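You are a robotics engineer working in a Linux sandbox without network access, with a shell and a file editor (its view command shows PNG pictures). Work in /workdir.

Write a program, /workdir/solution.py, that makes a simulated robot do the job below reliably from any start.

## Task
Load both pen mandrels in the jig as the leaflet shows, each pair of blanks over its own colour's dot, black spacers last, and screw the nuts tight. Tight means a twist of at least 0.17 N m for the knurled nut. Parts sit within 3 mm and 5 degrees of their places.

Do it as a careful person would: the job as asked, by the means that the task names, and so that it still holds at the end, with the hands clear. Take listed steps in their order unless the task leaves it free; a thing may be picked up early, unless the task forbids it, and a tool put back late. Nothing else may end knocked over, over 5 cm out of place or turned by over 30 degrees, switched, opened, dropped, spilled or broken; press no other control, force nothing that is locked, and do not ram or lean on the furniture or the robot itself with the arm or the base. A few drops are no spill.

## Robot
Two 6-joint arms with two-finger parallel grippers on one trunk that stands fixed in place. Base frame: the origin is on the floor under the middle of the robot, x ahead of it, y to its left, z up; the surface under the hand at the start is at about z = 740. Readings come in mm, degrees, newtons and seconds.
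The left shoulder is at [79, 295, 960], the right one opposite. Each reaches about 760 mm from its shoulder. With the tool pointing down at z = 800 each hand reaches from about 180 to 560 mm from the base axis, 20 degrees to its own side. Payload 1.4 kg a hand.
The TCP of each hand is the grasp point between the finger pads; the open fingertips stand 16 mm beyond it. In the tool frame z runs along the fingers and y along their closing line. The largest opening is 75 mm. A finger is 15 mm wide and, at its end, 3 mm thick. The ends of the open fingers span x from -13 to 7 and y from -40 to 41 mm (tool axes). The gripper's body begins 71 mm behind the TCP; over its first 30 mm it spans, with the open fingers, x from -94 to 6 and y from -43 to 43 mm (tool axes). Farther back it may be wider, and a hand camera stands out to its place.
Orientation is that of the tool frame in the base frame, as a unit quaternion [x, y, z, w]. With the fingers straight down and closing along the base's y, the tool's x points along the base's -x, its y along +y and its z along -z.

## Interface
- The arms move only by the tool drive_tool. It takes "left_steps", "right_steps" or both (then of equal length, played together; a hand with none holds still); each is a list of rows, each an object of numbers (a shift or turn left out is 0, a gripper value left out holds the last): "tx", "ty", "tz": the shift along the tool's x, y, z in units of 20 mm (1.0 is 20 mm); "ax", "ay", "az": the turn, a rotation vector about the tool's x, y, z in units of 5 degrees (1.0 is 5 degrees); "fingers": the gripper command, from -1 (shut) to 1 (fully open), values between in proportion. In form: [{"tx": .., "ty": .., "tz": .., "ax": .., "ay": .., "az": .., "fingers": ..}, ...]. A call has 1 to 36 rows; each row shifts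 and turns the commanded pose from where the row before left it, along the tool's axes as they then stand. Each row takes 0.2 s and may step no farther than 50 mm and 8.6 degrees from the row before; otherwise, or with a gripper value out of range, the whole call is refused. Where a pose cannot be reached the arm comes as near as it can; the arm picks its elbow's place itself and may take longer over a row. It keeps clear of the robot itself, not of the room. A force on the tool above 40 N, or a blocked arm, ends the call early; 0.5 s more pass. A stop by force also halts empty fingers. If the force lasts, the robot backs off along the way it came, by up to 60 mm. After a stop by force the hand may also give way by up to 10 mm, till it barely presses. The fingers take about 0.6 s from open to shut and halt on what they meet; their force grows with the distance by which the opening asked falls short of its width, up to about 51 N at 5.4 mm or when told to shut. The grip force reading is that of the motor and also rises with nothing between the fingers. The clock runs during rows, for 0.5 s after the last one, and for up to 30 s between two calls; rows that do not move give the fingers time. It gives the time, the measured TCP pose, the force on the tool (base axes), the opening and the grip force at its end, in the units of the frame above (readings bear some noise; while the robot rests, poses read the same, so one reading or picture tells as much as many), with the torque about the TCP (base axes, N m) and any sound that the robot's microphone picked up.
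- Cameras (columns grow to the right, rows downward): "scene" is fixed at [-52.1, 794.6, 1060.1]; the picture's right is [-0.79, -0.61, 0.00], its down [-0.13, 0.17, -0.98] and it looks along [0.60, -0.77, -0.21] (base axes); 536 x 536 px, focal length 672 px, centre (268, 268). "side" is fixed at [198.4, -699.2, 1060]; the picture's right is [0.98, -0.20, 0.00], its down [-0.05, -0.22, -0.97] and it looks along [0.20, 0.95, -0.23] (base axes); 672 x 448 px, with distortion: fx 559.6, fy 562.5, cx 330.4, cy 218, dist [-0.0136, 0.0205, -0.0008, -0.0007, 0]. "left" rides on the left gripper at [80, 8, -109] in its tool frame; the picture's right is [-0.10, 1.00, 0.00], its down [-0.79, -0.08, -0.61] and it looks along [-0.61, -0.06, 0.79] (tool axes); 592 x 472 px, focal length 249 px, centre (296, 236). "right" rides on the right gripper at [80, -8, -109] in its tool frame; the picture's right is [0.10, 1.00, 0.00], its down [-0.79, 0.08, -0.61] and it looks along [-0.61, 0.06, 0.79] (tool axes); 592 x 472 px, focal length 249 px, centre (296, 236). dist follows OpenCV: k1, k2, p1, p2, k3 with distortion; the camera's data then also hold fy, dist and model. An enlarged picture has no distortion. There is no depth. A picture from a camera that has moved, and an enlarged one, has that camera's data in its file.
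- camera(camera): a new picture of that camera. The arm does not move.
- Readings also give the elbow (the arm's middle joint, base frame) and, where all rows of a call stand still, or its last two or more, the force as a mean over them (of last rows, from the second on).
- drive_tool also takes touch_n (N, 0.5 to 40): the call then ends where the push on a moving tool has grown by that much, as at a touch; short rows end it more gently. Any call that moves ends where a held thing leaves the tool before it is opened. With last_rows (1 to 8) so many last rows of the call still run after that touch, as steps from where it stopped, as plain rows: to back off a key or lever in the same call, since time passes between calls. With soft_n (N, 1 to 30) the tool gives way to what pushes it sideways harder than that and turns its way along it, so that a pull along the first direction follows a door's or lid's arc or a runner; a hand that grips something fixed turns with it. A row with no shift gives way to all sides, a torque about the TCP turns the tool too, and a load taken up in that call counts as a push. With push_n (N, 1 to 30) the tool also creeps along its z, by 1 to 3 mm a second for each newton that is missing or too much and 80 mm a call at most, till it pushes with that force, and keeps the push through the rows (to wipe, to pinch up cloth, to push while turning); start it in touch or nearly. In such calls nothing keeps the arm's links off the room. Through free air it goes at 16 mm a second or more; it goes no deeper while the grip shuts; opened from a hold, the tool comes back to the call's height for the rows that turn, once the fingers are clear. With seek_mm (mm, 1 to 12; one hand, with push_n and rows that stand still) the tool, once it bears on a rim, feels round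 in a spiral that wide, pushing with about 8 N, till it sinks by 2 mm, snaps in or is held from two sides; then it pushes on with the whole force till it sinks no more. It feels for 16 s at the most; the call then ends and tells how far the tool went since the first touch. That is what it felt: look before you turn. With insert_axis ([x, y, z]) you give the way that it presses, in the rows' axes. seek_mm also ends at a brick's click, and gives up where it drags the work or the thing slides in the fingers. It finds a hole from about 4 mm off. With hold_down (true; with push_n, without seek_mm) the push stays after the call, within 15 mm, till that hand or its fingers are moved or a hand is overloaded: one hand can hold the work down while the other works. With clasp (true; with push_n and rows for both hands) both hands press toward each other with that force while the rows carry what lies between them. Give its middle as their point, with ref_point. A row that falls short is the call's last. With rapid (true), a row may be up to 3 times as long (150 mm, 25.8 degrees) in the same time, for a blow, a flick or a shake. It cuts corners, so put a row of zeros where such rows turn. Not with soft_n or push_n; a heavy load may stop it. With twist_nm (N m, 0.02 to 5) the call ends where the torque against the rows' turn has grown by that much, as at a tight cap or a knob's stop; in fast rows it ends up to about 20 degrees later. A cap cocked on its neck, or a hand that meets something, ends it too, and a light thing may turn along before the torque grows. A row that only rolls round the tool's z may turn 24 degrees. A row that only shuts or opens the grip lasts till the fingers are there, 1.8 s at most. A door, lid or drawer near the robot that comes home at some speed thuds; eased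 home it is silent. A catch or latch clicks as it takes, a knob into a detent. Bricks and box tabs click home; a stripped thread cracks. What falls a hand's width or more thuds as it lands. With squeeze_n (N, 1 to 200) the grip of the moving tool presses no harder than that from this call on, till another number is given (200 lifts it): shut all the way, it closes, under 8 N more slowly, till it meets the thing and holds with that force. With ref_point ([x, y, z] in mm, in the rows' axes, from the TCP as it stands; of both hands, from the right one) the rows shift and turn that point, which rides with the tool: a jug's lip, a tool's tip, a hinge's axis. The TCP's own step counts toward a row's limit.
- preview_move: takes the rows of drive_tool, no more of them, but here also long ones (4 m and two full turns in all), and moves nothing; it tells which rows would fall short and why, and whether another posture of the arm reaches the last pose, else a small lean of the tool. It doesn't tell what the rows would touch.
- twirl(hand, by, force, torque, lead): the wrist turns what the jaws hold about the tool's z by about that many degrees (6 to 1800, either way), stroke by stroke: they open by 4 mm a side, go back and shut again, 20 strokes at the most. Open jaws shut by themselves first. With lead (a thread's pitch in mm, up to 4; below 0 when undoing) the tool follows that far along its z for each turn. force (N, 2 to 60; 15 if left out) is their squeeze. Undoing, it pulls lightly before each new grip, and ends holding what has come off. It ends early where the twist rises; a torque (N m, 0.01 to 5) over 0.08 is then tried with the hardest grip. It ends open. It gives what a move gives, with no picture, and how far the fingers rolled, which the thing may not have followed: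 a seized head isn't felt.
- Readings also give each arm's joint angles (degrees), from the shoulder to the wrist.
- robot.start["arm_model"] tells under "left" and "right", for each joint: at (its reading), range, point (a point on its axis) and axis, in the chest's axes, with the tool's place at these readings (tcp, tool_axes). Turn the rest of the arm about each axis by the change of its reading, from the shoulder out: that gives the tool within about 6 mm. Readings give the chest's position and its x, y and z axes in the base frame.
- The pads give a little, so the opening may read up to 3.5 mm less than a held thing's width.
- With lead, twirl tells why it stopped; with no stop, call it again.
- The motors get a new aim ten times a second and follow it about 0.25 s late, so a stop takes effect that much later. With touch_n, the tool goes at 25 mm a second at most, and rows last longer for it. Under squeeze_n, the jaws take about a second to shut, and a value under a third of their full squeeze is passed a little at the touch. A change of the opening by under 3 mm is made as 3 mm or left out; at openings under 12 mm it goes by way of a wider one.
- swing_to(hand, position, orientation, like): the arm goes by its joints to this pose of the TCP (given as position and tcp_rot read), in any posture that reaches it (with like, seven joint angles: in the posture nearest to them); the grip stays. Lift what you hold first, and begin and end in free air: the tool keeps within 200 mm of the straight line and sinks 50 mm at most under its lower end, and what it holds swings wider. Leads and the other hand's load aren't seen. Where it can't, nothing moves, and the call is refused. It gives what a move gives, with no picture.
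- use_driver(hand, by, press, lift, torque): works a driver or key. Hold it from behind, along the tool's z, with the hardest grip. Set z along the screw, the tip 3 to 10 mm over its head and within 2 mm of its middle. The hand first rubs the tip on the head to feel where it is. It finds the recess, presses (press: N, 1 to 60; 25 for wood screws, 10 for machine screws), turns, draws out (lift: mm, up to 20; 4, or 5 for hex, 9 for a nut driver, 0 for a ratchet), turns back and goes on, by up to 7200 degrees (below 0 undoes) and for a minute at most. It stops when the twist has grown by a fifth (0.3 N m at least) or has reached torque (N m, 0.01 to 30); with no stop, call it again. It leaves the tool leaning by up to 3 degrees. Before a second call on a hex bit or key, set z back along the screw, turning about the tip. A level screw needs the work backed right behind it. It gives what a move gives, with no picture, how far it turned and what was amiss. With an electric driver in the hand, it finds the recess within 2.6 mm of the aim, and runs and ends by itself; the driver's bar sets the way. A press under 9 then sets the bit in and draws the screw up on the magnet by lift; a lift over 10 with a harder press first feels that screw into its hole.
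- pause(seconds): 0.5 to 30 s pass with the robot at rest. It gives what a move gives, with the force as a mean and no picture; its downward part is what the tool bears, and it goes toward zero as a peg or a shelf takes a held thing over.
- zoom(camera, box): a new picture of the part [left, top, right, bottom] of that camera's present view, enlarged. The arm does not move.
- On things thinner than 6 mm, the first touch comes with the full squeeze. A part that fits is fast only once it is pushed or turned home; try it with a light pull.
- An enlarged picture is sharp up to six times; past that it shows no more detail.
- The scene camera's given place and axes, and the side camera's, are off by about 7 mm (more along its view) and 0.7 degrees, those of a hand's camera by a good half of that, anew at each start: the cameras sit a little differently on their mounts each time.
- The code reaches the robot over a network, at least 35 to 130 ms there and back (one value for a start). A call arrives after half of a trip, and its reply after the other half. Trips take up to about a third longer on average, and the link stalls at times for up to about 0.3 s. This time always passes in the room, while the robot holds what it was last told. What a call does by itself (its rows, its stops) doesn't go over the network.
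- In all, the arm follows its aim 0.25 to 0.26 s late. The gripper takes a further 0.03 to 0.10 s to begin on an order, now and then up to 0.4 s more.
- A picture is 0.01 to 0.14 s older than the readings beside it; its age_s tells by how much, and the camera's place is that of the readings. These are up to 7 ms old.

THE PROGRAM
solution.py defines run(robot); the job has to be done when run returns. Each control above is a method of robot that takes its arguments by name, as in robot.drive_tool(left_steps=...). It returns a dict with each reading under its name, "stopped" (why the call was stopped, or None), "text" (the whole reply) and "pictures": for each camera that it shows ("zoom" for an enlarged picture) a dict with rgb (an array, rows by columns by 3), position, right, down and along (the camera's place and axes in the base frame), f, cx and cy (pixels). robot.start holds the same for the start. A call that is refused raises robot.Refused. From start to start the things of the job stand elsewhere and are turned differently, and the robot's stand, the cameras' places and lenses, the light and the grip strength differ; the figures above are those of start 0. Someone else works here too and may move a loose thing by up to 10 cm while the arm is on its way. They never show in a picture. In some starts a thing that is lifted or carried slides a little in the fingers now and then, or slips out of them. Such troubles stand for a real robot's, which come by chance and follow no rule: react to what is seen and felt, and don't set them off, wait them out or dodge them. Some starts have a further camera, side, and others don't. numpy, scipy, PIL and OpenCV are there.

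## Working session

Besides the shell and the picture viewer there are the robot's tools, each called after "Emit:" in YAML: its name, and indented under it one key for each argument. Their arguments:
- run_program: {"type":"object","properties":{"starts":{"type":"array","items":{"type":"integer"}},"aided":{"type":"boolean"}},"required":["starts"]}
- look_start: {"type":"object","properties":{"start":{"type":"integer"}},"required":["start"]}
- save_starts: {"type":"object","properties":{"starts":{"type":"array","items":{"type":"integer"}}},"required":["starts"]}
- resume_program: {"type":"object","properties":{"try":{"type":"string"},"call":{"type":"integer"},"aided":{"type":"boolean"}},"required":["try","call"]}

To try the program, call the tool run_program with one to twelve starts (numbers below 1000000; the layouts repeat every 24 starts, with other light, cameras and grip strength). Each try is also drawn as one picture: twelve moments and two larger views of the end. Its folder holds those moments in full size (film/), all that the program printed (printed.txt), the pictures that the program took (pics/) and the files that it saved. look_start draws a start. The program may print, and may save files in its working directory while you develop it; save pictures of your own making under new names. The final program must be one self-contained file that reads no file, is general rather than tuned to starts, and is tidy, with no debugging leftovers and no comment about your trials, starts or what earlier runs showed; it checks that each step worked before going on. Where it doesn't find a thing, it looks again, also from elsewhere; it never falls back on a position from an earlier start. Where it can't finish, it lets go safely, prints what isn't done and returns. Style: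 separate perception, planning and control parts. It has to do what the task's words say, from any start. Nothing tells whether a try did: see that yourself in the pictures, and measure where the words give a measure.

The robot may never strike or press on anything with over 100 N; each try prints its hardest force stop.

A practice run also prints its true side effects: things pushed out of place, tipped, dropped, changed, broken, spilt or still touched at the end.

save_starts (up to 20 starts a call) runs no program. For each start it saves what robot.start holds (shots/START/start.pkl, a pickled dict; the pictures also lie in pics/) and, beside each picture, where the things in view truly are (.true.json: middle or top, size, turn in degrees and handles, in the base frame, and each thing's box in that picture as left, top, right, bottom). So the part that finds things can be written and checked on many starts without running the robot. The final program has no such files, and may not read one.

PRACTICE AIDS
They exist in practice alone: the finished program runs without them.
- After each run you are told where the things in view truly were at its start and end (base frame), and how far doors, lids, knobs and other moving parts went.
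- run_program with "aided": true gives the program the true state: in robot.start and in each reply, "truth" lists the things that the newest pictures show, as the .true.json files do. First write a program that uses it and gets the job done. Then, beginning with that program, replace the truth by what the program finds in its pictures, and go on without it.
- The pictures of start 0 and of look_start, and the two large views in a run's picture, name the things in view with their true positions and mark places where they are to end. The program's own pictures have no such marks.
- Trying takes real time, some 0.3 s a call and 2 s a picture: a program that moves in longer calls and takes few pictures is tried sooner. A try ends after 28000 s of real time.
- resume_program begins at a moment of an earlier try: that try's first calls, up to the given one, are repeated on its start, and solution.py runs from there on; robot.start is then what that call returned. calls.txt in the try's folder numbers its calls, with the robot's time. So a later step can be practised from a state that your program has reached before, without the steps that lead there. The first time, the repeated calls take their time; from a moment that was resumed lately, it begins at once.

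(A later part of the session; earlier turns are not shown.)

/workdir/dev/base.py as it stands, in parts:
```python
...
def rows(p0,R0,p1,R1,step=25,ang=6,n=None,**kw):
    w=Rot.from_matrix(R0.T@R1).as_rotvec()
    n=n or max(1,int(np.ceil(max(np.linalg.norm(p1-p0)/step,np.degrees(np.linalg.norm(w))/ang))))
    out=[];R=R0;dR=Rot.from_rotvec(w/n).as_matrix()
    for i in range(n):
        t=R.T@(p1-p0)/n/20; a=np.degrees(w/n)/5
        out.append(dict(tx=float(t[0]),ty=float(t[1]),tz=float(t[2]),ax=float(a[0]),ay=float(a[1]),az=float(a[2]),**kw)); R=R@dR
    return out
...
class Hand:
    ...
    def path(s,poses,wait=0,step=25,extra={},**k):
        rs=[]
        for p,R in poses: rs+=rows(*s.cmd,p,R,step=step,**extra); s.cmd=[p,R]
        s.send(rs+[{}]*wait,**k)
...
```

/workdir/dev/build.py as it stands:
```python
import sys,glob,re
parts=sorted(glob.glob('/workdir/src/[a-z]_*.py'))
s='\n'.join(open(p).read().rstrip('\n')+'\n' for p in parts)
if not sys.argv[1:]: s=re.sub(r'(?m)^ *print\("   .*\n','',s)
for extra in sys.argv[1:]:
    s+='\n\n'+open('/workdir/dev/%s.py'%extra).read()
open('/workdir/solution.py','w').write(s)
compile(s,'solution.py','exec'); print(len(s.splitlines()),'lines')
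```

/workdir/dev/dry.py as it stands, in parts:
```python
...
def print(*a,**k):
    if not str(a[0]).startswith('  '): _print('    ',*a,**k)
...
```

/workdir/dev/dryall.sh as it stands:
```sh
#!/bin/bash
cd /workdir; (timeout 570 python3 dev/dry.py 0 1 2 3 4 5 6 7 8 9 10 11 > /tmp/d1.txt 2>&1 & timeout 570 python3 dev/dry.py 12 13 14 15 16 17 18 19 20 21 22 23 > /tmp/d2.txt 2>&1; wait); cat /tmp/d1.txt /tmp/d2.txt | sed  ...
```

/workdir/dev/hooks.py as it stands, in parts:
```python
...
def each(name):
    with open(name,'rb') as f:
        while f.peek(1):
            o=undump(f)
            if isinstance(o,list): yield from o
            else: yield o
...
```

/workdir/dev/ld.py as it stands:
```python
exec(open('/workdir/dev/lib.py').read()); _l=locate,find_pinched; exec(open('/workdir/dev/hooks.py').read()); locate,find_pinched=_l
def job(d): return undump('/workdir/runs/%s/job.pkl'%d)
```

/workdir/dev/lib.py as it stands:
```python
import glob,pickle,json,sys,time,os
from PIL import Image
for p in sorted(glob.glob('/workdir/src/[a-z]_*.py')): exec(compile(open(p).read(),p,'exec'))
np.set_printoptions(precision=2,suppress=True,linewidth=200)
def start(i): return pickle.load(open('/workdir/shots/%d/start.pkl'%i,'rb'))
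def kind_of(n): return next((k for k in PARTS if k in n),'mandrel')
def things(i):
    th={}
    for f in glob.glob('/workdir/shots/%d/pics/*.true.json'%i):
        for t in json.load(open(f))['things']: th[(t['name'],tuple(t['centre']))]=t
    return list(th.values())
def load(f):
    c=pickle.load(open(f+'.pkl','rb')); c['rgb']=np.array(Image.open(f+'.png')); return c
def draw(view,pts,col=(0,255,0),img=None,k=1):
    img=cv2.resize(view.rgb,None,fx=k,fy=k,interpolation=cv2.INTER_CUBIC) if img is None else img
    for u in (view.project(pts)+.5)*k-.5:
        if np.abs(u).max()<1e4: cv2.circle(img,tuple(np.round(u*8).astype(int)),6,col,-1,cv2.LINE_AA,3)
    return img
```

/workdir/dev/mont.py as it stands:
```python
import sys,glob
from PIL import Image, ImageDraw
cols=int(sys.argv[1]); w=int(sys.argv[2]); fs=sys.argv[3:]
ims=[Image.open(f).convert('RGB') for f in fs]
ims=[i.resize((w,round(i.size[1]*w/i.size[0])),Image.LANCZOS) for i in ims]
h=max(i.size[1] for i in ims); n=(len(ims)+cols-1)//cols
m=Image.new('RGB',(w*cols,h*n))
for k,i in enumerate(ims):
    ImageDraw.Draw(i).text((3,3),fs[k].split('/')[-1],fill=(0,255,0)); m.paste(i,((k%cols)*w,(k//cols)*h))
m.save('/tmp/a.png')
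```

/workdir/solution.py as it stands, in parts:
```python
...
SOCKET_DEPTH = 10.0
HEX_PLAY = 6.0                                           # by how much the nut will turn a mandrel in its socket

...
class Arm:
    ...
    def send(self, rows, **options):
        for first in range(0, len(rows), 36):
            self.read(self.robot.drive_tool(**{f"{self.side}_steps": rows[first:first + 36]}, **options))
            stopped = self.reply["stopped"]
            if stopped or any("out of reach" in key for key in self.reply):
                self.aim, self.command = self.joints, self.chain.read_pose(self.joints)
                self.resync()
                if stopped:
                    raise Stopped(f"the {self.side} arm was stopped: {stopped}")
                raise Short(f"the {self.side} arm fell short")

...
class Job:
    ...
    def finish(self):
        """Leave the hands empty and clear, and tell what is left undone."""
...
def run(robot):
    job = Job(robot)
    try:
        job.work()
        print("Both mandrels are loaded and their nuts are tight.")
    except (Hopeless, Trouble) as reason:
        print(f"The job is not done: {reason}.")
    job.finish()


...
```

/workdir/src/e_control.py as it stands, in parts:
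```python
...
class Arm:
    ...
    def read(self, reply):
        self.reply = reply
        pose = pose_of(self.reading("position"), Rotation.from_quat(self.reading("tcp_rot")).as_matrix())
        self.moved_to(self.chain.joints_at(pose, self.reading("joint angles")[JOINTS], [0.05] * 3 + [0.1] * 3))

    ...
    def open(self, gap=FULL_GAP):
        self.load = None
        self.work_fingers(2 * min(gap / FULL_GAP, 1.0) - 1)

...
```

Emit:
run_program:
  starts: [204,205,206,207,208,209,210,211,212,213,214,215]

```text
start 204: the program ran to its end; ended at 1886 s after 1043 calls; force stops 0; side effects: none; picture: runs/076_start204/film.png
truly, at the start (base frame, mm): pen mandrel middle [436.0, 300.0, 871.0], turned -90.0 degrees; steel bushing middle [527.0, -157.0, 745.0], turned -134.0 degrees; purple pen blank middle [513.0, 191.0, 765.0], turned 94.0 degrees; brass bushing middle [574.0, -197.0, 746.0], turned 177.0 degrees; purple pen blank middle [582.0, 308.0, 765.0], turned -44.0 degrees; steel bushing middle [352.0, -192.0, 745.0], turned 113.0 degrees; black spacer middle [271.0, -55.0, 748.0], turned 129.0 degrees; pen mandrel middle [504.0, 300.0, 871.0], turned -90.0 degrees; steel bushing middle [557.0, 49.0, 745.0], turned 160.0 degrees; yellow pen blank middle [351.0, 98.0, 765.0], turned -129.0 degrees; brass bushing middle [558.0, 16.0, 746.0], turned 98.0 degrees; yellow pen blank middle [604.0, 253.0, 765.0], turned 179.0 degrees; steel bushing middle [243.0, 175.0, 745.0], turned 110.0 degrees; black spacer middle [264.0, 71.0, 748.0], turned -33.0 degrees; knurled nut middle [275.0, -187.0, 745.0], turned -4.0 degrees; knurled nut middle [401.0, -119.0, 745.0], turned -2.0 degrees
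truly, at the end (base frame, mm): pen mandrel middle [440.0, -5.0, 871.0], turned -154.0 degrees; steel bushing middle [440.0, -5.0, 829.0], turned -107.0 degrees; purple pen blank middle [440.0, 105.0, 860.0], turned 95.0 degrees; brass bushing middle [440.0, -5.0, 891.0], turned -161.0 degrees; purple pen blank middle [440.0, 105.0, 922.0], turned -87.0 degrees; steel bushing middle [440.0, 105.0, 829.0], turned 149.0 degrees; black spacer middle [440.0, -5.0, 966.0], turned 153.0 degrees; pen mandrel middle [440.0, 105.0, 871.0], turned -94.0 degrees; steel bushing middle [440.0, 105.0, 952.0], turned -148.0 degrees; yellow pen blank middle [440.0, -5.0, 860.0], turned -175.0 degrees; brass bushing middle [440.0, 105.0, 891.0], turned 85.0 degrees; yellow pen blank middle [440.0, -5.0, 922.0], turned -175.0 degrees; steel bushing middle [440.0, -5.0, 952.0], turned 76.0 degrees; black spacer middle [440.0, 105.0, 966.0], turned 11.0 degrees; knurled nut middle [440.0, 105.0, 979.0], turned 54.0 degrees; knurled nut middle [440.0, -5.0, 979.0], turned 1.0 degrees
Both mandrels are loaded and their nuts are tight.
calls 1043 setbacks 1 t 1886 real 1199 [8, 8] [True, True]

start 205: the program ran to its end; ended at 1906 s after 1020 calls; force stops 0; side effects: none; picture: runs/076_start205/film.png
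truly, at the start (base frame, mm): pen mandrel middle [436.0, 300.0, 871.0], turned -90.0 degrees; steel bushing middle [566.0, -8.0, 745.0], turned 2.0 degrees; purple pen blank middle [285.0, 242.0, 765.0], turned -133.0 degrees; brass bushing middle [355.0, -44.0, 746.0], turned -125.0 degrees; purple pen blank middle [230.0, 118.0, 765.0], turned 77.0 degrees; steel bushing middle [507.0, 19.0, 745.0], turned -53.0 degrees; black spacer middle [380.0, -225.0, 748.0], turned -82.0 degrees; pen mandrel middle [504.0, 300.0, 871.0], turned -90.0 degrees; steel bushing middle [302.0, -51.0, 745.0], turned -30.0 degrees; yellow pen blank middle [409.0, 191.0, 765.0], turned -66.0 degrees; brass bushing middle [289.0, 48.0, 746.0], turned 29.0 degrees; yellow pen blank middle [463.0, 211.0, 765.0], turned -138.0 degrees; steel bushing middle [416.0, -73.0, 745.0], turned -161.0 degrees; black spacer middle [338.0, 98.0, 748.0], turned 34.0 degrees; knurled nut middle [267.0, 2.0, 745.0], turned -86.0 degrees; knurled nut middle [605.0, -70.0, 745.0], turned -130.0 degrees
truly, at the end (base frame, mm): pen mandrel middle [440.0, -5.0, 871.0], turned -154.0 degrees; steel bushing middle [440.0, 105.0, 952.0], turned 0.0 degrees; purple pen blank middle [440.0, 105.0, 860.0], turned -178.0 degrees; brass bushing middle [440.0, -5.0, 891.0], turned -120.0 degrees; purple pen blank middle [440.0, 105.0, 922.0], turned -178.0 degrees; steel bushing middle [440.0, 105.0, 829.0], turned -117.0 degrees; black spacer middle [440.0, -5.0, 966.0], turned -60.0 degrees; pen mandrel middle [440.0, 105.0, 870.0], turned -94.0 degrees; steel bushing middle [440.0, -5.0, 829.0], turned -27.0 degrees; yellow pen blank middle [440.0, -5.0, 860.0], turned 1.0 degrees; brass bushing middle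 [440.0, 105.0, 891.0], turned 83.0 degrees; yellow pen blank middle [440.0, -5.0, 922.0], turned -89.0 degrees; steel bushing middle [440.0, -5.0, 952.0], turned -170.0 degrees; black spacer middle [440.0, 105.0, 966.0], turned 29.0 degrees; knurled nut middle [440.0, 105.0, 979.0], turned -37.0 degrees; knurled nut middle [440.0, -5.0, 979.0], turned -122.0 degrees
Both mandrels are loaded and their nuts are tight.
calls 1020 setbacks 2 t 1906 real 1205 [8, 8] [True, True]

start 206: the program ran to its end; ended at 2264 s after 1204 calls; force stops 0; side effects: none; picture: runs/076_start206/film.png
truly, at the start (base frame, mm): pen mandrel middle [536.0, 300.0, 871.0], turned -90.0 degrees; steel bushing middle [619.0, -21.0, 745.0], turned -111.0 degrees; purple pen blank middle [388.0, 99.0, 765.0], turned -148.0 degrees; brass bushing middle [446.0, 132.0, 746.0], turned -156.0 degrees; purple pen blank middle [634.0, 128.0, 765.0], turned -169.0 degrees; steel bushing middle [449.0, 97.0, 745.0], turned 26.0 degrees; black spacer middle [384.0, -14.0, 748.0], turned -54.0 degrees; pen mandrel middle [604.0, 300.0, 871.0], turned -90.0 degrees; steel bushing middle [728.0, -180.0, 745.0], turned 34.0 degrees; yellow pen blank middle [438.0, 172.0, 765.0], turned -139.0 degrees; brass bushing middle [679.0, 67.0, 746.0], turned 155.0 degrees; yellow pen blank middle [661.0, 186.0, 765.0], turned -139.0 degrees; steel bushing middle [477.0, -166.0, 745.0], turned -174.0 degrees; black spacer middle [449.0, 247.0, 748.0], turned -73.0 degrees; knurled nut middle [360.0, -196.0, 745.0], turned -163.0 degrees; knurled nut middle [439.0, 24.0, 745.0], turned 132.0 degrees
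truly, at the end (base frame, mm): pen mandrel middle [540.0, 105.0, 871.0], turned -93.0 degrees; steel bushing middle [540.0, 106.0, 829.0], turned -139.0 degrees; purple pen blank middle [540.0, 105.0, 860.0], turned -84.0 degrees; brass bushing middle [540.0, 105.0, 891.0], turned -145.0 degrees; purple pen blank middle [540.0, 105.0, 922.0], turned -178.0 degrees; steel bushing middle [540.0, 105.0, 952.0], turned 43.0 degrees; black spacer middle [540.0, -4.0, 966.0], turned -74.0 degrees; pen mandrel middle [540.0, -5.0, 870.0], turned -153.0 degrees; steel bushing middle [540.0, -5.0, 952.0], turned 44.0 degrees; yellow pen blank middle [540.0, -5.0, 860.0], turned -179.0 degrees; brass bushing middle [540.0, -4.0, 891.0], turned 156.0 degrees; yellow pen blank middle [540.0, -4.0, 922.0], turned -90.0 degrees; steel bushing middle [540.0, -5.0, 829.0], turned -167.0 degrees; black spacer middle [540.0, 105.0, 966.0], turned -91.0 degrees; knurled nut middle [540.0, -5.0, 979.0], turned 162.0 degrees; knurled nut middle [540.0, 105.0, 979.0], turned 151.0 degrees
Both mandrels are loaded and their nuts are tight.
calls 1204 setbacks 2 t 2264 real 1355 [8, 8] [True, True]

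start 207: the program ran to its end; ended at 1855 s after 964 calls; force stops 0; side effects: none; picture: runs/076_start207/film.png
truly, at the start (base frame, mm): pen mandrel middle [436.0, 250.0, 871.0], turned -90.0 degrees; steel bushing middle [551.0, -278.0, 745.0], turned 105.0 degrees; purple pen blank middle [264.0, 226.0, 765.0], turned -60.0 degrees; brass bushing middle [588.0, 13.0, 746.0], turned 3.0 degrees; purple pen blank middle [421.0, 145.0, 765.0], turned -94.0 degrees; steel bushing middle [547.0, -233.0, 745.0], turned 108.0 degrees; black spacer middle [330.0, -251.0, 748.0], turned -16.0 degrees; pen mandrel middle [504.0, 250.0, 871.0], turned -90.0 degrees; steel bushing middle [228.0, -139.0, 745.0], turned 75.0 degrees; yellow pen blank middle [273.0, 149.0, 765.0], turned 177.0 degrees; brass bushing middle [291.0, -165.0, 746.0], turned -71.0 degrees; yellow pen blank middle [253.0, 18.0, 765.0], turned 53.0 degrees; steel bushing middle [558.0, -42.0, 745.0], turned 118.0 degrees; black spacer middle [305.0, -68.0, 748.0], turned 45.0 degrees; knurled nut middle [290.0, -122.0, 745.0], turned -35.0 degrees; knurled nut middle [549.0, 38.0, 745.0], turned 98.0 degrees
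truly, at the end (base frame, mm): pen mandrel middle [440.0, -55.0, 871.0], turned -154.0 degrees; steel bushing middle [440.0, -55.0, 829.0], turned 136.0 degrees; purple pen blank middle [440.0, 55.0, 922.0], turned 2.0 degrees; brass bushing middle [440.0, -55.0, 891.0], turned 23.0 degrees; purple pen blank middle [440.0, 55.0, 860.0], turned -87.0 degrees; steel bushing middle [440.0, 55.0, 829.0], turned 141.0 degrees; black spacer middle [440.0, -55.0, 966.0], turned -55.0 degrees; pen mandrel middle [440.0, 55.0, 871.0], turned -154.0 degrees; steel bushing middle [440.0, 55.0, 952.0], turned 125.0 degrees; yellow pen blank middle [440.0, -55.0, 860.0], turned 93.0 degrees; brass bushing middle [440.0, 55.0, 891.0], turned -45.0 degrees; yellow pen blank middle [440.0, -55.0, 922.0], turned -89.0 degrees; steel bushing middle [440.0, -55.0, 952.0], turned 91.0 degrees; black spacer middle [440.0, 55.0, 966.0], turned 68.0 degrees; knurled nut middle [440.0, 55.0, 979.0], turned -1.0 degrees; knurled nut middle [440.0, -55.0, 979.0], turned 39.0 degrees
Both mandrels are loaded and their nuts are tight.
calls 964 setbacks 1 t 1854 real 1164 [8, 8] [True, True]

start 208: the program ran to its end; ended at 1978 s after 1044 calls; force stops 0; side effects: none; picture: runs/076_start208/film.png
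truly, at the start (base frame, mm): pen mandrel middle [536.0, 350.0, 871.0], turned -90.0 degrees; steel bushing middle [380.0, -158.0, 745.0], turned 168.0 degrees; purple pen blank middle [404.0, 315.0, 765.0], turned -145.0 degrees; brass bushing middle [399.0, 95.0, 746.0], turned 40.0 degrees; purple pen blank middle [632.0, 152.0, 765.0], turned -136.0 degrees; steel bushing middle [410.0, 229.0, 745.0], turned 142.0 degrees; black spacer middle [449.0, 122.0, 748.0], turned 68.0 degrees; pen mandrel middle [604.0, 350.0, 871.0], turned -90.0 degrees; steel bushing middle [553.0, -23.0, 745.0], turned 70.0 degrees; yellow pen blank middle [625.0, 253.0, 765.0], turned 120.0 degrees; brass bushing middle [434.0, 5.0, 746.0], turned 107.0 degrees; yellow pen blank middle [476.0, 194.0, 765.0], turned -175.0 degrees; steel bushing middle [632.0, -97.0, 745.0], turned -82.0 degrees; black spacer middle [539.0, 208.0, 748.0], turned -32.0 degrees; knurled nut middle [380.0, 6.0, 745.0], turned 127.0 degrees; knurled nut middle [449.0, -110.0, 745.0], turned -55.0 degrees
truly, at the end (base frame, mm): pen mandrel middle [540.0, 155.0, 871.0], turned -94.0 degrees; steel bushing middle [540.0, 45.0, 829.0], turned 150.0 degrees; purple pen blank middle [540.0, 155.0, 860.0], turned -180.0 degrees; brass bushing middle [540.0, 155.0, 891.0], turned 55.0 degrees; purple pen blank middle [540.0, 155.0, 922.0], turned -90.0 degrees; steel bushing middle [540.0, 155.0, 829.0], turned 139.0 degrees; black spacer middle [540.0, 155.0, 966.0], turned 64.0 degrees; pen mandrel middle [540.0, 45.0, 871.0], turned -154.0 degrees; steel bushing middle [540.0, 155.0, 952.0], turned 47.0 degrees; yellow pen blank middle [540.0, 45.0, 922.0], turned 89.0 degrees; brass bushing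 middle [540.0, 45.0, 891.0], turned 103.0 degrees; yellow pen blank middle [540.0, 45.0, 860.0], turned -178.0 degrees; steel bushing middle [540.0, 45.0, 952.0], turned -63.0 degrees; black spacer middle [540.0, 45.0, 966.0], turned -19.0 degrees; knurled nut middle [540.0, 155.0, 979.0], turned 139.0 degrees; knurled nut middle [540.0, 45.0, 979.0], turned -48.0 degrees
Both mandrels are loaded and their nuts are tight.
calls 1044 setbacks 1 t 1978 real 1257 [8, 8] [True, True]

start 209: the program ran to its end; ended at 1863 s after 922 calls; force stops 0; side effects: none; picture: runs/076_start209/film.png
truly, at the start (base frame, mm): pen mandrel middle [436.0, 300.0, 871.0], turned -90.0 degrees; steel bushing middle [371.0, -71.0, 745.0], turned 64.0 degrees; purple pen blank middle [563.0, 195.0, 765.0], turned -90.0 degrees; brass bushing middle [520.0, 212.0, 746.0], turned -11.0 degrees; purple pen blank middle [556.0, 54.0, 765.0], turned -142.0 degrees; steel bushing middle [520.0, 9.0, 745.0], turned 132.0 degrees; black spacer middle [356.0, -224.0, 748.0], turned -135.0 degrees; pen mandrel middle [504.0, 300.0, 871.0], turned -90.0 degrees; steel bushing middle [269.0, 42.0, 745.0], turned 52.0 degrees; yellow pen blank middle [241.0, -35.0, 765.0], turned 137.0 degrees; brass bushing middle [410.0, -165.0, 746.0], turned 155.0 degrees; yellow pen blank middle [353.0, 83.0, 765.0], turned -137.0 degrees; steel bushing middle [469.0, -246.0, 745.0], turned -114.0 degrees; black spacer middle [361.0, -6.0, 748.0], turned 112.0 degrees; knurled nut middle [295.0, -153.0, 745.0], turned -65.0 degrees; knurled nut middle [521.0, -210.0, 745.0], turned -152.0 degrees
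truly, at the end (base frame, mm): pen mandrel middle [440.0, -5.0, 871.0], turned -154.0 degrees; steel bushing middle [440.0, -5.0, 829.0], turned 51.0 degrees; purple pen blank middle [440.0, 105.0, 860.0], turned -92.0 degrees; brass bushing middle [440.0, 105.0, 891.0], turned -40.0 degrees; purple pen blank middle [440.0, 105.0, 922.0], turned -92.0 degrees; steel bushing middle [440.0, 105.0, 952.0], turned 84.0 degrees; black spacer middle [440.0, 105.0, 966.0], turned -118.0 degrees; pen mandrel middle [440.0, 105.0, 870.0], turned -153.0 degrees; steel bushing middle [440.0, 105.0, 829.0], turned 85.0 degrees; yellow pen blank middle [440.0, -5.0, 922.0], turned -90.0 degrees; brass bushing middle [440.0, -5.0, 891.0], turned 168.0 degrees; yellow pen blank middle [440.0, -5.0, 860.0], turned -87.0 degrees; steel bushing middle [440.0, -5.0, 952.0], turned -88.0 degrees; black spacer middle [440.0, -5.0, 966.0], turned 112.0 degrees; knurled nut middle [440.0, 105.0, 979.0], turned -26.0 degrees; knurled nut middle [440.0, -5.0, 979.0], turned -100.0 degrees
Both mandrels are loaded and their nuts are tight.
calls 922 setbacks 1 t 1862 real 1190 [8, 8] [True, True]

start 210: the program ran to its end; ended at 2207 s after 1206 calls; force stops 0; side effects: none; picture: runs/076_start210/film.png
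truly, at the start (base frame, mm): pen mandrel middle [436.0, 250.0, 871.0], turned -90.0 degrees; steel bushing middle [437.0, -205.0, 745.0], turned -41.0 degrees; purple pen blank middle [347.0, 68.0, 765.0], turned -98.0 degrees; brass bushing middle [232.0, -130.0, 746.0], turned -39.0 degrees; purple pen blank middle [322.0, 158.0, 765.0], turned -56.0 degrees; steel bushing middle [587.0, 65.0, 745.0], turned -99.0 degrees; black spacer middle [381.0, -269.0, 748.0], turned -130.0 degrees; pen mandrel middle [504.0, 250.0, 871.0], turned -90.0 degrees; steel bushing middle [267.0, -108.0, 745.0], turned -133.0 degrees; yellow pen blank middle [548.0, 69.0, 765.0], turned 70.0 degrees; brass bushing middle [537.0, 2.0, 746.0], turned 125.0 degrees; yellow pen blank middle [550.0, 111.0, 765.0], turned 78.0 degrees; steel bushing middle [231.0, -223.0, 745.0], turned -51.0 degrees; black spacer middle [401.0, -132.0, 748.0], turned 114.0 degrees; knurled nut middle [327.0, -152.0, 745.0], turned 32.0 degrees; knurled nut middle [496.0, -193.0, 745.0], turned 58.0 degrees
truly, at the end (base frame, mm): pen mandrel middle [440.0, -55.0, 870.0], turned -154.0 degrees; steel bushing middle [440.0, -55.0, 829.0], turned -26.0 degrees; purple pen blank middle [440.0, 55.0, 860.0], turned -87.0 degrees; brass bushing middle [440.0, 55.0, 891.0], turned 19.0 degrees; purple pen blank middle [440.0, 55.0, 922.0], turned 2.0 degrees; steel bushing middle [440.0, -55.0, 952.0], turned -112.0 degrees; black spacer middle [440.0, 55.0, 966.0], turned -97.0 degrees; pen mandrel middle [440.0, 55.0, 871.0], turned -153.0 degrees; steel bushing middle [440.0, 55.0, 829.0], turned -96.0 degrees; yellow pen blank middle [440.0, -55.0, 922.0], turned -91.0 degrees; brass bushing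 middle [440.0, -55.0, 891.0], turned 100.0 degrees; yellow pen blank middle [440.0, -55.0, 860.0], turned 91.0 degrees; steel bushing middle [440.0, 55.0, 952.0], turned 2.0 degrees; black spacer middle [440.0, -55.0, 966.0], turned 118.0 degrees; knurled nut middle [440.0, 55.0, 979.0], turned 81.0 degrees; knurled nut middle [440.0, -55.0, 979.0], turned 88.0 degrees
Both mandrels are loaded and their nuts are tight.
calls 1206 setbacks 1 t 2206 real 1298 [8, 8] [True, True]

start 211: the program ran to its end; ended at 2286 s after 1227 calls; force stops 0; side effects: none; picture: runs/076_start211/film.png
truly, at the start (base frame, mm): pen mandrel middle [536.0, 250.0, 871.0], turned -90.0 degrees; steel bushing middle [433.0, 16.0, 745.0], turned 22.0 degrees; purple pen blank middle [617.0, 148.0, 765.0], turned 13.0 degrees; brass bushing middle [538.0, -262.0, 746.0], turned 131.0 degrees; purple pen blank middle [407.0, 162.0, 765.0], turned -59.0 degrees; steel bushing middle [396.0, -272.0, 745.0], turned -28.0 degrees; black spacer middle [344.0, -224.0, 748.0], turned -47.0 degrees; pen mandrel middle [604.0, 250.0, 871.0], turned -90.0 degrees; steel bushing middle [436.0, 99.0, 745.0], turned 171.0 degrees; yellow pen blank middle [543.0, 168.0, 765.0], turned -63.0 degrees; brass bushing middle [478.0, -149.0, 746.0], turned 177.0 degrees; yellow pen blank middle [334.0, 227.0, 765.0], turned 168.0 degrees; steel bushing middle [435.0, -75.0, 745.0], turned -168.0 degrees; black spacer middle [638.0, -67.0, 748.0], turned 158.0 degrees; knurled nut middle [376.0, -14.0, 745.0], turned 62.0 degrees; knurled nut middle [484.0, -204.0, 745.0], turned -107.0 degrees
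truly, at the end (base frame, mm): pen mandrel middle [540.0, 55.0, 871.0], turned -94.0 degrees; steel bushing middle [540.0, 55.0, 829.0], turned 31.0 degrees; purple pen blank middle [540.0, 55.0, 922.0], turned -1.0 degrees; brass bushing middle [540.0, -55.0, 891.0], turned 145.0 degrees; purple pen blank middle [540.0, 55.0, 860.0], turned -1.0 degrees; steel bushing middle [540.0, -55.0, 952.0], turned 0.0 degrees; black spacer middle [540.0, -55.0, 966.0], turned -51.0 degrees; pen mandrel middle [540.0, -55.0, 871.0], turned -153.0 degrees; steel bushing middle [540.0, 55.0, 952.0], turned 162.0 degrees; yellow pen blank middle [540.0, -54.0, 922.0], turned 180.0 degrees; brass bushing middle [540.0, 55.0, 891.0], turned -180.0 degrees; yellow pen blank middle [540.0, -54.0, 860.0], turned 91.0 degrees; steel bushing middle [540.0, -55.0, 829.0], turned -177.0 degrees; black spacer middle [540.0, 55.0, 966.0], turned -176.0 degrees; knurled nut middle [540.0, 55.0, 979.0], turned 42.0 degrees; knurled nut middle [540.0, -55.0, 979.0], turned -120.0 degrees
Both mandrels are loaded and their nuts are tight.
calls 1227 setbacks 0 t 2286 real 1409 [8, 8] [True, True]

start 212: the program ran to its end; ended at 1936 s after 986 calls; force stops 0; side effects: none; picture: runs/076_start212/film.png
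truly, at the start (base frame, mm): pen mandrel middle [486.0, 200.0, 871.0], turned -90.0 degrees; steel bushing middle [368.0, 64.0, 745.0], turned -70.0 degrees; purple pen blank middle [478.0, 107.0, 765.0], turned -13.0 degrees; brass bushing middle [617.0, -140.0, 746.0], turned -170.0 degrees; purple pen blank middle [385.0, 143.0, 765.0], turned 156.0 degrees; steel bushing middle [381.0, -77.0, 745.0], turned 154.0 degrees; black spacer middle [469.0, -272.0, 748.0], turned 169.0 degrees; pen mandrel middle [554.0, 200.0, 871.0], turned -90.0 degrees; steel bushing middle [565.0, -179.0, 745.0], turned 151.0 degrees; yellow pen blank middle [332.0, -40.0, 765.0], turned 125.0 degrees; brass bushing middle [375.0, -184.0, 746.0], turned -180.0 degrees; yellow pen blank middle [365.0, -140.0, 765.0], turned -24.0 degrees; steel bushing middle [513.0, -211.0, 745.0], turned 64.0 degrees; black spacer middle [307.0, -224.0, 748.0], turned -108.0 degrees; knurled nut middle [299.0, -267.0, 745.0], turned -22.0 degrees; knurled nut middle [450.0, -181.0, 745.0], turned 8.0 degrees
truly, at the end (base frame, mm): pen mandrel middle [490.0, 5.0, 870.0], turned -94.0 degrees; steel bushing middle [490.0, 5.0, 829.0], turned -63.0 degrees; purple pen blank middle [490.0, 5.0, 922.0], turned 2.0 degrees; brass bushing middle [490.0, -105.0, 891.0], turned -176.0 degrees; purple pen blank middle [490.0, 5.0, 860.0], turned -176.0 degrees; steel bushing middle [490.0, -105.0, 952.0], turned 134.0 degrees; black spacer middle [490.0, -105.0, 966.0], turned 178.0 degrees; pen mandrel middle [490.0, -105.0, 871.0], turned -154.0 degrees; steel bushing middle [490.0, 5.0, 952.0], turned 153.0 degrees; yellow pen blank middle [490.0, -105.0, 860.0], turned 88.0 degrees; brass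 bushing middle [490.0, 5.0, 891.0], turned 141.0 degrees; yellow pen blank middle [490.0, -105.0, 922.0], turned -90.0 degrees; black spacer middle [490.0, 5.0, 966.0], turned -89.0 degrees; knurled nut middle [490.0, 5.0, 979.0], turned 49.0 degrees; knurled nut middle [490.0, -105.0, 979.0], turned 0.0 degrees; wooden apple middle [350.0, 560.0, 769.0], turned 90.0 degrees
Both mandrels are loaded and their nuts are tight.
calls 986 setbacks 0 t 1936 real 1219 [8, 8] [True, True]

start 213: the program ran to its end; ended at 2030 s after 1090 calls; force stops 0; side effects: none; picture: runs/076_start213/film.png
truly, at the start (base frame, mm): pen mandrel middle [436.0, 300.0, 871.0], turned -90.0 degrees; steel bushing middle [432.0, -157.0, 745.0], turned -42.0 degrees; purple pen blank middle [570.0, 11.0, 765.0], turned -150.0 degrees; brass bushing middle [360.0, -122.0, 746.0], turned 167.0 degrees; purple pen blank middle [571.0, 63.0, 765.0], turned -169.0 degrees; steel bushing middle [389.0, 236.0, 745.0], turned 164.0 degrees; black spacer middle [368.0, -50.0, 748.0], turned -149.0 degrees; pen mandrel middle [504.0, 300.0, 871.0], turned -90.0 degrees; steel bushing middle [488.0, -83.0, 745.0], turned 105.0 degrees; yellow pen blank middle [531.0, 71.0, 765.0], turned -141.0 degrees; brass bushing middle [331.0, 114.0, 746.0], turned -61.0 degrees; yellow pen blank middle [300.0, 33.0, 765.0], turned -54.0 degrees; steel bushing middle [545.0, -36.0, 745.0], turned 13.0 degrees; black spacer middle [272.0, -45.0, 748.0], turned -60.0 degrees; knurled nut middle [328.0, -165.0, 745.0], turned -24.0 degrees; knurled nut middle [223.0, -229.0, 745.0], turned 112.0 degrees
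truly, at the end (base frame, mm): pen mandrel middle [440.0, -5.0, 871.0], turned -154.0 degrees; steel bushing middle [440.0, -5.0, 829.0], turned -22.0 degrees; purple pen blank middle [440.0, 105.0, 860.0], turned -3.0 degrees; brass bushing middle [440.0, 105.0, 891.0], turned 177.0 degrees; purple pen blank middle [440.0, 105.0, 922.0], turned -92.0 degrees; steel bushing middle [440.0, 105.0, 829.0], turned 120.0 degrees; black spacer middle [440.0, 105.0, 966.0], turned -158.0 degrees; pen mandrel middle [440.0, 105.0, 870.0], turned -93.0 degrees; steel bushing middle [440.0, -5.0, 952.0], turned 108.0 degrees; yellow pen blank middle [440.0, -5.0, 922.0], turned 91.0 degrees; brass bushing middle [440.0, -5.0, 891.0], turned -76.0 degrees; yellow pen blank middle [440.0, -5.0, 860.0], turned 2.0 degrees; steel bushing middle [440.0, 105.0, 952.0], turned 4.0 degrees; black spacer middle [440.0, -5.0, 966.0], turned -52.0 degrees; knurled nut middle [440.0, 105.0, 979.0], turned 16.0 degrees; knurled nut middle [440.0, -5.0, 979.0], turned 152.0 degrees
Both mandrels are loaded and their nuts are tight.
calls 1090 setbacks 0 t 2030 real 1225 [8, 8] [True, True]

start 214: the program ran to its end; ended at 2220 s after 1143 calls; force stops 0; side effects: none; picture: runs/076_start214/film.png
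truly, at the start (base frame, mm): pen mandrel middle [436.0, 300.0, 871.0], turned -90.0 degrees; steel bushing middle [384.0, 160.0, 745.0], turned 86.0 degrees; purple pen blank middle [353.0, 199.0, 765.0], turned 104.0 degrees; brass bushing middle [322.0, -176.0, 746.0], turned -165.0 degrees; purple pen blank middle [344.0, -17.0, 765.0], turned -174.0 degrees; steel bushing middle [348.0, 113.0, 745.0], turned 66.0 degrees; black spacer middle [240.0, -229.0, 748.0], turned 12.0 degrees; pen mandrel middle [504.0, 300.0, 871.0], turned -90.0 degrees; steel bushing middle [429.0, 192.0, 745.0], turned 16.0 degrees; yellow pen blank middle [566.0, 41.0, 765.0], turned 124.0 degrees; brass bushing middle [381.0, -114.0, 746.0], turned -46.0 degrees; yellow pen blank middle [289.0, 247.0, 765.0], turned 23.0 degrees; steel bushing middle [255.0, -69.0, 745.0], turned 49.0 degrees; black spacer middle [527.0, 90.0, 748.0], turned -124.0 degrees; knurled nut middle [325.0, -85.0, 745.0], turned 171.0 degrees; knurled nut middle [442.0, -93.0, 745.0], turned 154.0 degrees
truly, at the end (base frame, mm): pen mandrel middle [440.0, -5.0, 870.0], turned -154.0 degrees; steel bushing middle [440.0, 105.0, 952.0], turned 90.0 degrees; purple pen blank middle [440.0, 105.0, 922.0], turned 90.0 degrees; brass bushing middle [440.0, 105.0, 891.0], turned -148.0 degrees; purple pen blank middle [440.0, 105.0, 860.0], turned -90.0 degrees; steel bushing middle [440.0, -5.0, 829.0], turned 54.0 degrees; black spacer middle [440.0, -5.0, 966.0], turned 30.0 degrees; pen mandrel middle [440.0, 105.0, 870.0], turned -94.0 degrees; steel bushing middle [440.0, -5.0, 952.0], turned -14.0 degrees; yellow pen blank middle [440.0, -5.0, 922.0], turned 87.0 degrees; brass bushing middle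 [440.0, -5.0, 891.0], turned -39.0 degrees; yellow pen blank middle [440.0, -5.0, 860.0], turned 88.0 degrees; steel bushing middle [440.0, 105.0, 829.0], turned 85.0 degrees; black spacer middle [440.0, 105.0, 966.0], turned -67.0 degrees; knurled nut middle [440.0, 105.0, 979.0], turned -144.0 degrees; knurled nut middle [440.0, -5.0, 979.0], turned 147.0 degrees
Both mandrels are loaded and their nuts are tight.
calls 1143 setbacks 1 t 2220 real 1341 [8, 8] [True, True]

start 215: the program ran to its end; ended at 2091 s after 1133 calls; force stops 0; side effects: none; picture: runs/076_start215/film.png
truly, at the start (base frame, mm): pen mandrel middle [536.0, 300.0, 871.0], turned -90.0 degrees; steel bushing middle [663.0, -193.0, 745.0], turned -109.0 degrees; purple pen blank middle [561.0, 207.0, 765.0], turned 54.0 degrees; brass bushing middle [389.0, 71.0, 746.0], turned 102.0 degrees; purple pen blank middle [689.0, 116.0, 765.0], turned 57.0 degrees; steel bushing middle [637.0, 99.0, 745.0], turned -63.0 degrees; black spacer middle [464.0, -76.0, 748.0], turned -164.0 degrees; pen mandrel middle [604.0, 300.0, 871.0], turned -90.0 degrees; steel bushing middle [370.0, -109.0, 745.0], turned -176.0 degrees; yellow pen blank middle [446.0, 243.0, 765.0], turned 129.0 degrees; brass bushing middle [423.0, 102.0, 746.0], turned -171.0 degrees; yellow pen blank middle [730.0, 327.0, 765.0], turned 57.0 degrees; steel bushing middle [515.0, -114.0, 745.0], turned -80.0 degrees; black spacer middle [611.0, -64.0, 748.0], turned 12.0 degrees; knurled nut middle [546.0, -232.0, 745.0], turned 117.0 degrees; knurled nut middle [349.0, -19.0, 745.0], turned -94.0 degrees
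truly, at the end (base frame, mm): pen mandrel middle [540.0, 105.0, 871.0], turned -93.0 degrees; steel bushing middle [540.0, 105.0, 952.0], turned -81.0 degrees; purple pen blank middle [540.0, 105.0, 860.0], turned 93.0 degrees; brass bushing middle [540.0, -5.0, 891.0], turned 76.0 degrees; purple pen blank middle [540.0, 105.0, 922.0], turned 90.0 degrees; steel bushing middle [540.0, -5.0, 829.0], turned -44.0 degrees; black spacer middle [540.0, 105.0, 966.0], turned -139.0 degrees; pen mandrel middle [540.0, -5.0, 871.0], turned -154.0 degrees; steel bushing middle [540.0, 105.0, 829.0], turned -150.0 degrees; yellow pen blank middle [540.0, -5.0, 922.0], turned 179.0 degrees; brass bushing middle [540.0, 105.0, 891.0], turned -140.0 degrees; yellow pen blank middle [540.0, -5.0, 860.0], turned 91.0 degrees; steel bushing middle [540.0, -5.0, 952.0], turned -76.0 degrees; black spacer middle [540.0, -5.0, 966.0], turned -3.0 degrees; knurled nut middle [540.0, -5.0, 979.0], turned 115.0 degrees; knurled nut middle [540.0, 105.0, 979.0], turned -81.0 degrees
Both mandrels are loaded and their nuts are tight.
calls 1133 setbacks 1 t 2090 real 1333 [8, 8] [True, True]
```

```bash
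cd /workdir; for s in $(seq 204 215); do echo == $s; grep -A2 -E 'Trying|^   !' runs/076_start$s/detail.txt | grep -E 'Trying|^   !|Setback|review' | cut -c1-190; done; grep -h "wrench idle" runs/076_start*/detail.txt | awk '{print $3, $(NF-1), $NF}' | tr '\n' ';'
```

```text
== 204
   !1 deliver thread_part engage carry travel follow glide glide drive send call 520 see 137 gap [32.6, 0.0]
Setback: the right arm was stopped: stopped in row 9 (right hand): the held thing left the tool; the commanded pose is now the measured one.
   review 2 [('steel', array([329., 172., 746.]), False, 0, 0.89)] []
== 205
   !1 take take take come_from_the_side call 161 see 28 gap [30.4, 25.3]
Setback: the mandrel is turned.
   !2 take take take come_from_the_side call 168 see 29 gap [30.4, 25.3]
Setback: the mandrel is turned.
== 206
Trying again: the mandrel has slid through the fingers.
   !1 deliver raise_mandrel look_at_load find_held_mandrel call 184 see 26 gap [5.4, 25.1]
Setback: the mandrel has slid through the fingers.
   !2 take take take come_from_above look call 363 see 83 gap [25.4, 27.3]
Setback: the steel is not seen where it should be.
   review 2 [('steel', array([ 356., -149.,  746.]), False, 0, 0.87)] []
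== 207
   !1 take take take lift straight glide glide drive send call 799 see 195 gap [0.0, 29.4]
Setback: the left arm was stopped: stopped in row 6 (left hand): the held thing left the tool; the commanded pose is now the measured one.
   review 2 [('nut', array([551.,  31., 746.]), False, 0, 0.87)] []
== 208
   !1 take take take lift straight glide glide drive send call 812 see 206 gap [0.0, 24.6]
Setback: the left arm was stopped: stopped in row 7 (left hand): the held thing left the tool; the commanded pose is now the measured one.
   review 2 [('nut', array([ 458., -103.,  746.]), False, 0, 0.86)] []
== 209
   !1 take take take come_from_above look call 207 see 46 gap [20.5, 25.0]
Setback: the steel is not seen where it should be.
   review 2 [('steel', array([ 474., -154.,  746.]), False, 0, 0.82)] []
== 210
   !1 take take take come_from_above look call 483 see 110 gap [29.8, 26.9]
Setback: the brass is not seen where it should be.
   review 3 [('brass', array([518., -87., 746.]), False, 0, 0.9)] []
== 211
== 212
== 213
== 214
   !1 deliver thread_part engage carry travel follow glide glide drive send call 537 see 136 gap [30.8, 0.0]
Setback: the right arm was stopped: stopped in row 24 (right hand): the held thing left the tool; the commanded pose is now the measured one.
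   review 7 [('yellow', array([ 366., -199.,  750.]), True, -157, 0.74)] []
== 215
   !1 take take take come_from_above look call 260 see 53 gap [24.5, 75.1]
Setback: the steel is not seen where it should be.
   review 2 [('steel', array([361., -61., 746.]), False, 0, 0.84)] []
0.02 0.25 0.31];0.06 0.24 0.31];0.03 0.3 ];0.04 0.3 ];0.03 0.28 0.32];0.03 0.27 0.31];0.03 0.26 0.29];0.02 0.3 ];0.05 0.03 0.02];0.03 0.3 ];0.05 0.27 0.29];0.06 0.24 0.29];0.04 0.27 0.33];0.02 0.3 ];0.05 0.26 0.35];0.03 0.2 0.28];0.03 0.3 ];0.04 0.3 ];0.05 0.24 0.32];0.07 0.27 0.32];0.04 0.28 0.33];0.09 0.28 0.33];0.02 0.3 ];0.02 0.26 0.29];0.06 0.28 0.29];0.04 0.28 0.32];
```

```bash
cd /workdir; grep -n -B3 -A14 '!1' runs/076_start205/detail.txt | cut -c1-150; python3 dev/mont.py 3 500 runs/076_start205/see_028.jpg runs/076_start205/see_029.jpg runs/076_start205/see_030.jpg; python3 - <<'E'
exec(open('/workdir/dev/ld.py').read())
for x in each('/workdir/runs/076_start205/sees.pkl'):
    if 28<=x[1]<=31: print(x[1],x[2].at.round(),round(x[2].yaw),'->',x[3].at.round(),round(x[3].yaw),round(x[3].score,2),x[4].eye.round())
E
```

```text
22-   load [0.1 0.3 0. ] [ 0.  -0.1  3.9] 0.77
23-   stand 0 [ 1.6 -1.6  0.9] 0.78
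24-  > mandrel [514. 296.] l tilt 62 lean 0.0 askew 0.0 az 170.0 350.0 cost 5.3 purple call 157 see 27 t 312
25:   !1 take take take come_from_the_side call 161 see 28 gap [30.4, 25.3]
26-Setback: the mandrel is turned.
27-  > mandrel [515. 297.] l tilt 62 lean 0.0 askew 0.0 az 140.0 320.0 cost 5.1 purple call 164 see 28 t 324
28-   !2 take take take come_from_the_side call 168 see 29 gap [30.4, 25.3]
29-Setback: the mandrel is turned.
30-  > mandrel [513. 297.] l tilt 62 lean 0.0 askew 0.0 az 110.0 350.0 cost 5.3 purple call 171 see 29 t 334
31-   load [-0.1  0.5  2.2] [ 0.  -0.1 -1.2] 0.84
32-   load [ 0.5 -0.2 -0. ] [-0.1 -0.2 -0.7] 0.76
33-   load [-0.8  0.2  0.2] [-0.1 -0.3 -4.7] 0.77
34-   load [ 0.9 -0.1 -0.1] [ 0.1 -0.2  4.9] 0.75
35-   load [-0.2 -0.  -0.1] [0.1 0.4 0.5] 0.80
36-   load [-0.6  0.  -0. ] [-0.   0.4  0.8] 0.77
37-   load [-0.3  0.2  0.1] [ 0.1  0.1 -0.2] 0.75
38-   load [ 0.2 -0.1 -0. ] [-0.  -0.2 -0.2] 0.78
39-   load [-0.1 -0.   0. ] [-0.   0.1 -0.7] 0.77
28 [514. 296. 751.] 180 -> [515. 297. 752.] -143 0.69 [335. 331. 833.]
29 [515. 297. 752.] -143 -> [513. 297. 753.] -121 0.76 [335. 309. 834.]
30 [513. 297. 753.] -121 -> [517. 297. 753.] -118 0.68 [338. 334. 836.]
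31 [517. 297. 753.] -118 -> [514. 297. 753.] -120 0.79 [383. 321. 836.]
```

View /tmp/a.png

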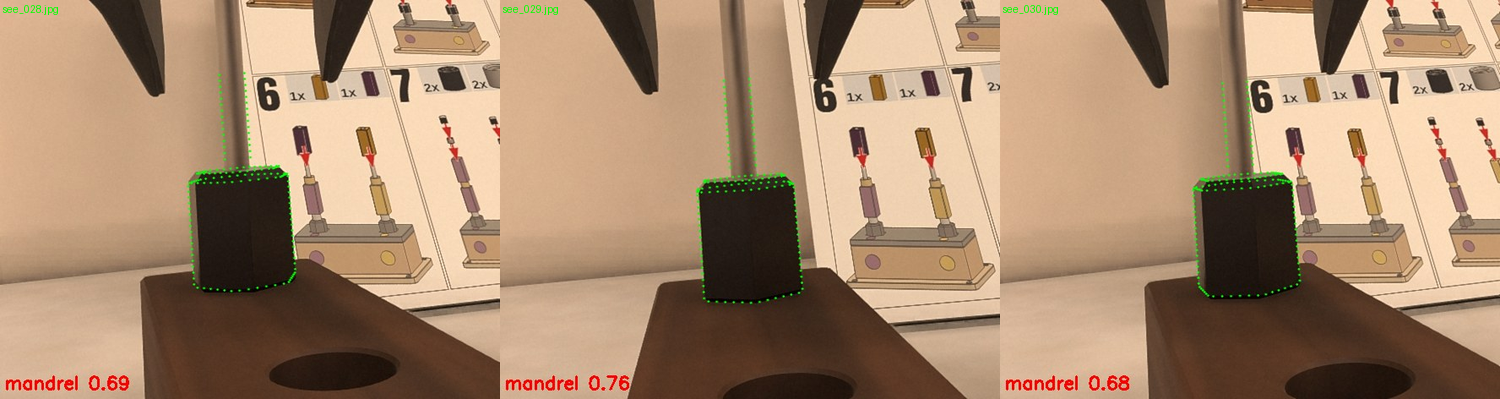

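```bash
cd /workdir; python3 - <<'E'
import sys
sys.path.insert(0,'/workdir/dev'); from sub import *
sub('a','HEX_PLAY = 6.0 ','HEX_PLAY = 5.0 ')
sub('e','''            self.read(self.robot.drive_tool(**{f"{self.side}_steps": rows[first:first + 36]}, **options))
            stopped = self.reply["stopped"]
''','''            try:
                self.read(self.robot.drive_tool(**{f"{self.side}_steps": rows[first:first + 36]}, **options))
                stopped = self.reply["stopped"]
            except self.robot.Refused as refusal:
                stopped = f"the move was refused ({refusal})"
''')
sub('h','''        print(f"The job is not done: {reason}.")
    job.finish()''','''        print(f"The job is not done: {reason}.")
    finally:
        job.finish()''')
E
bash dev/dryall.sh; python3 dev/build.py; python3 dev/lint.py; grep -n -i -E 'trial|earlier|test|debug|todo|open\(.[a-z]*\.|pickle|import os|truth|start [0-9]' solution.py; grep -n '"""' solution.py | grep -i -E 'start|run|tr(y|ies)' | cut -c1-170; tail -22 solution.py; cp -r src /tmp/src_077; cp solution.py /tmp/solution_077.py
```

```text
0(1031) 1(1145) 2(1114) 3(1158) 4(1068) 5(1201) 6(1215) 7(1117) 8(1201) 9(1205) 10(1232) 11(1121) 12(1130) 13(1146) 14(1327) 15(1122) 16(1129) 17(1109) 18(1148) 19(1244) 20(1128) 21(1195) 22(1133) 23(1206) 3303 lines
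unused global _ 46
dups ['x']
unused arg jig_contour eye 508
601:        trial = body.moved(0.0, turn)
602:        pixels, normals = view.trace(*contour(trial, view.eye, detail))
609:                best = replace(trial.moved(place - body.middle), score=float(scores[k]))
630:        for trial in found:
631:            trial.score = match(trial, view, 3, 0.5) or 0.0
632:        before, best = best.score, max(found + [best], key=lambda trial: trial.score)
667:    def best(trials, count):
668:        return sorted(trials, key=lambda trial: 0.003 * np.linalg.norm(trial.local(pinch)[:2]) - trial.score
669:                      + 0.2 * np.linalg.norm(trial.axes[:, 2] - mandrel.axes[:, 2]))[:count]
671:    def rated(trial):
672:        return replace(trial, score=slide(trial, coarse, 3).score)
674:    def fitted(trial, sideways):
676:            trial = fit(trial, [each], freedom(trial, pinch, hinge, sideways), reaches, detail)
677:        return replace(trial, score=(match(trial, view, 3, 0.5) or 0.0) * looks_black(trial, view))
679:    trials = [pinched(mandrel, pinch, hinge, *pair) for pair in product(holds, swings)]
680:    trials = best([rated(trial) for trial in trials if view.shows(trial.point(SHANK * UP))], 6)
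681:    trials = best([rated(replace(trial, axes=trial.axes @ yawed(spin))) for trial in trials for spin in spins], 5)
682:    return (best([fitted(*pair) for pair in product(trials, (1, 6))], 1) or [replace(mandrel, score=0.0)])[0]
1250:    def misses(trials):
1251:        points, found = trials[:, size * len(chains):].reshape(len(trials), -1, 3), []
1256:            errors, view, rows = trials[:, None, size * k:size * (k + 1)], shots[own[0]].view, np.isin(which, own)
1267:        trials = misses(values + np.vstack([np.zeros(len(values)), np.diag(spread * 1e-3)]))
1268:        miss, slope = trials[0], (trials[1:] - trials[0]).reshape(len(values), -1) * 1e3
1428:        self.spots = grid[[cv2.pointPolygonTest(hull, (x, y), True) > 5 for x, y, _ in grid]]
1570:FLATTEST = 75.0                                          # the tool's lean while it stands a mandrel on the table
2008:    """A test of whether a part can be taken to one of the stacks at less than this cost."""
2058:    lean = max(np.degrees(np.arccos(-to_tool[2, 2])) - FLATTEST, 0) * np.cross(UP, forward(to_tool))
2562:        self.unseen, earlier, latest = np.ones(len(self.cells)), [], []
2566:                leads = latest + [find for find in sorted(earlier)[-2:] if find.sure and look == 0]
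2570:                earlier, latest = earlier + latest, self.strays(arm, self.shoot(arm), lost)
2571:                latest += [] if any(find.sure for find in latest) else self.perched(arm)
2572:                for body in filter(None, starmap(agreed, product(latest, earlier))):
2729:            arm.open(arm.gap + 2 * JAW_ROOM)
2868:        arm.open(grip.opening(part))
3088:        """Turn a snug nut in small steps; returns the greatest twist that two readings agreed on."""
128:    """Level offsets to try in turn: none at first, then round a circle."""
255:        """Near 1 where an edge runs across the normal, near 0 on plain or jumbled ground."""
404:    """The edges of a turned shape that face the eye; its profile runs outward, up and inward."""
1463:    """Joint poses from start to goal that keep the margin; near their ends, as much of it as can be gained."""
2366:        """From the start, straight up to over the tallest thing."""
                if self.worker:
                    self.recover()
                self.worker = None
        for arm in self.arms:
            with suppress(Trouble):
                arm.park()
        for stack in self.world.stacks:
            if stack.needs:
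                print(f"The {stack.colour} side still lacks: {', '.join(ORDER[len(stack.bodies):])}.")
            elif not stack.tight:
                print(f"The nut on the {stack.colour} side is not tight.")


def run(robot):
    job = Job(robot)
    try:
        job.work()
        print("Both mandrels are loaded and their nuts are tight.")
    except (Hopeless, Trouble) as reason:
        print(f"The job is not done: {reason}.")
    finally:
        job.finish()
```

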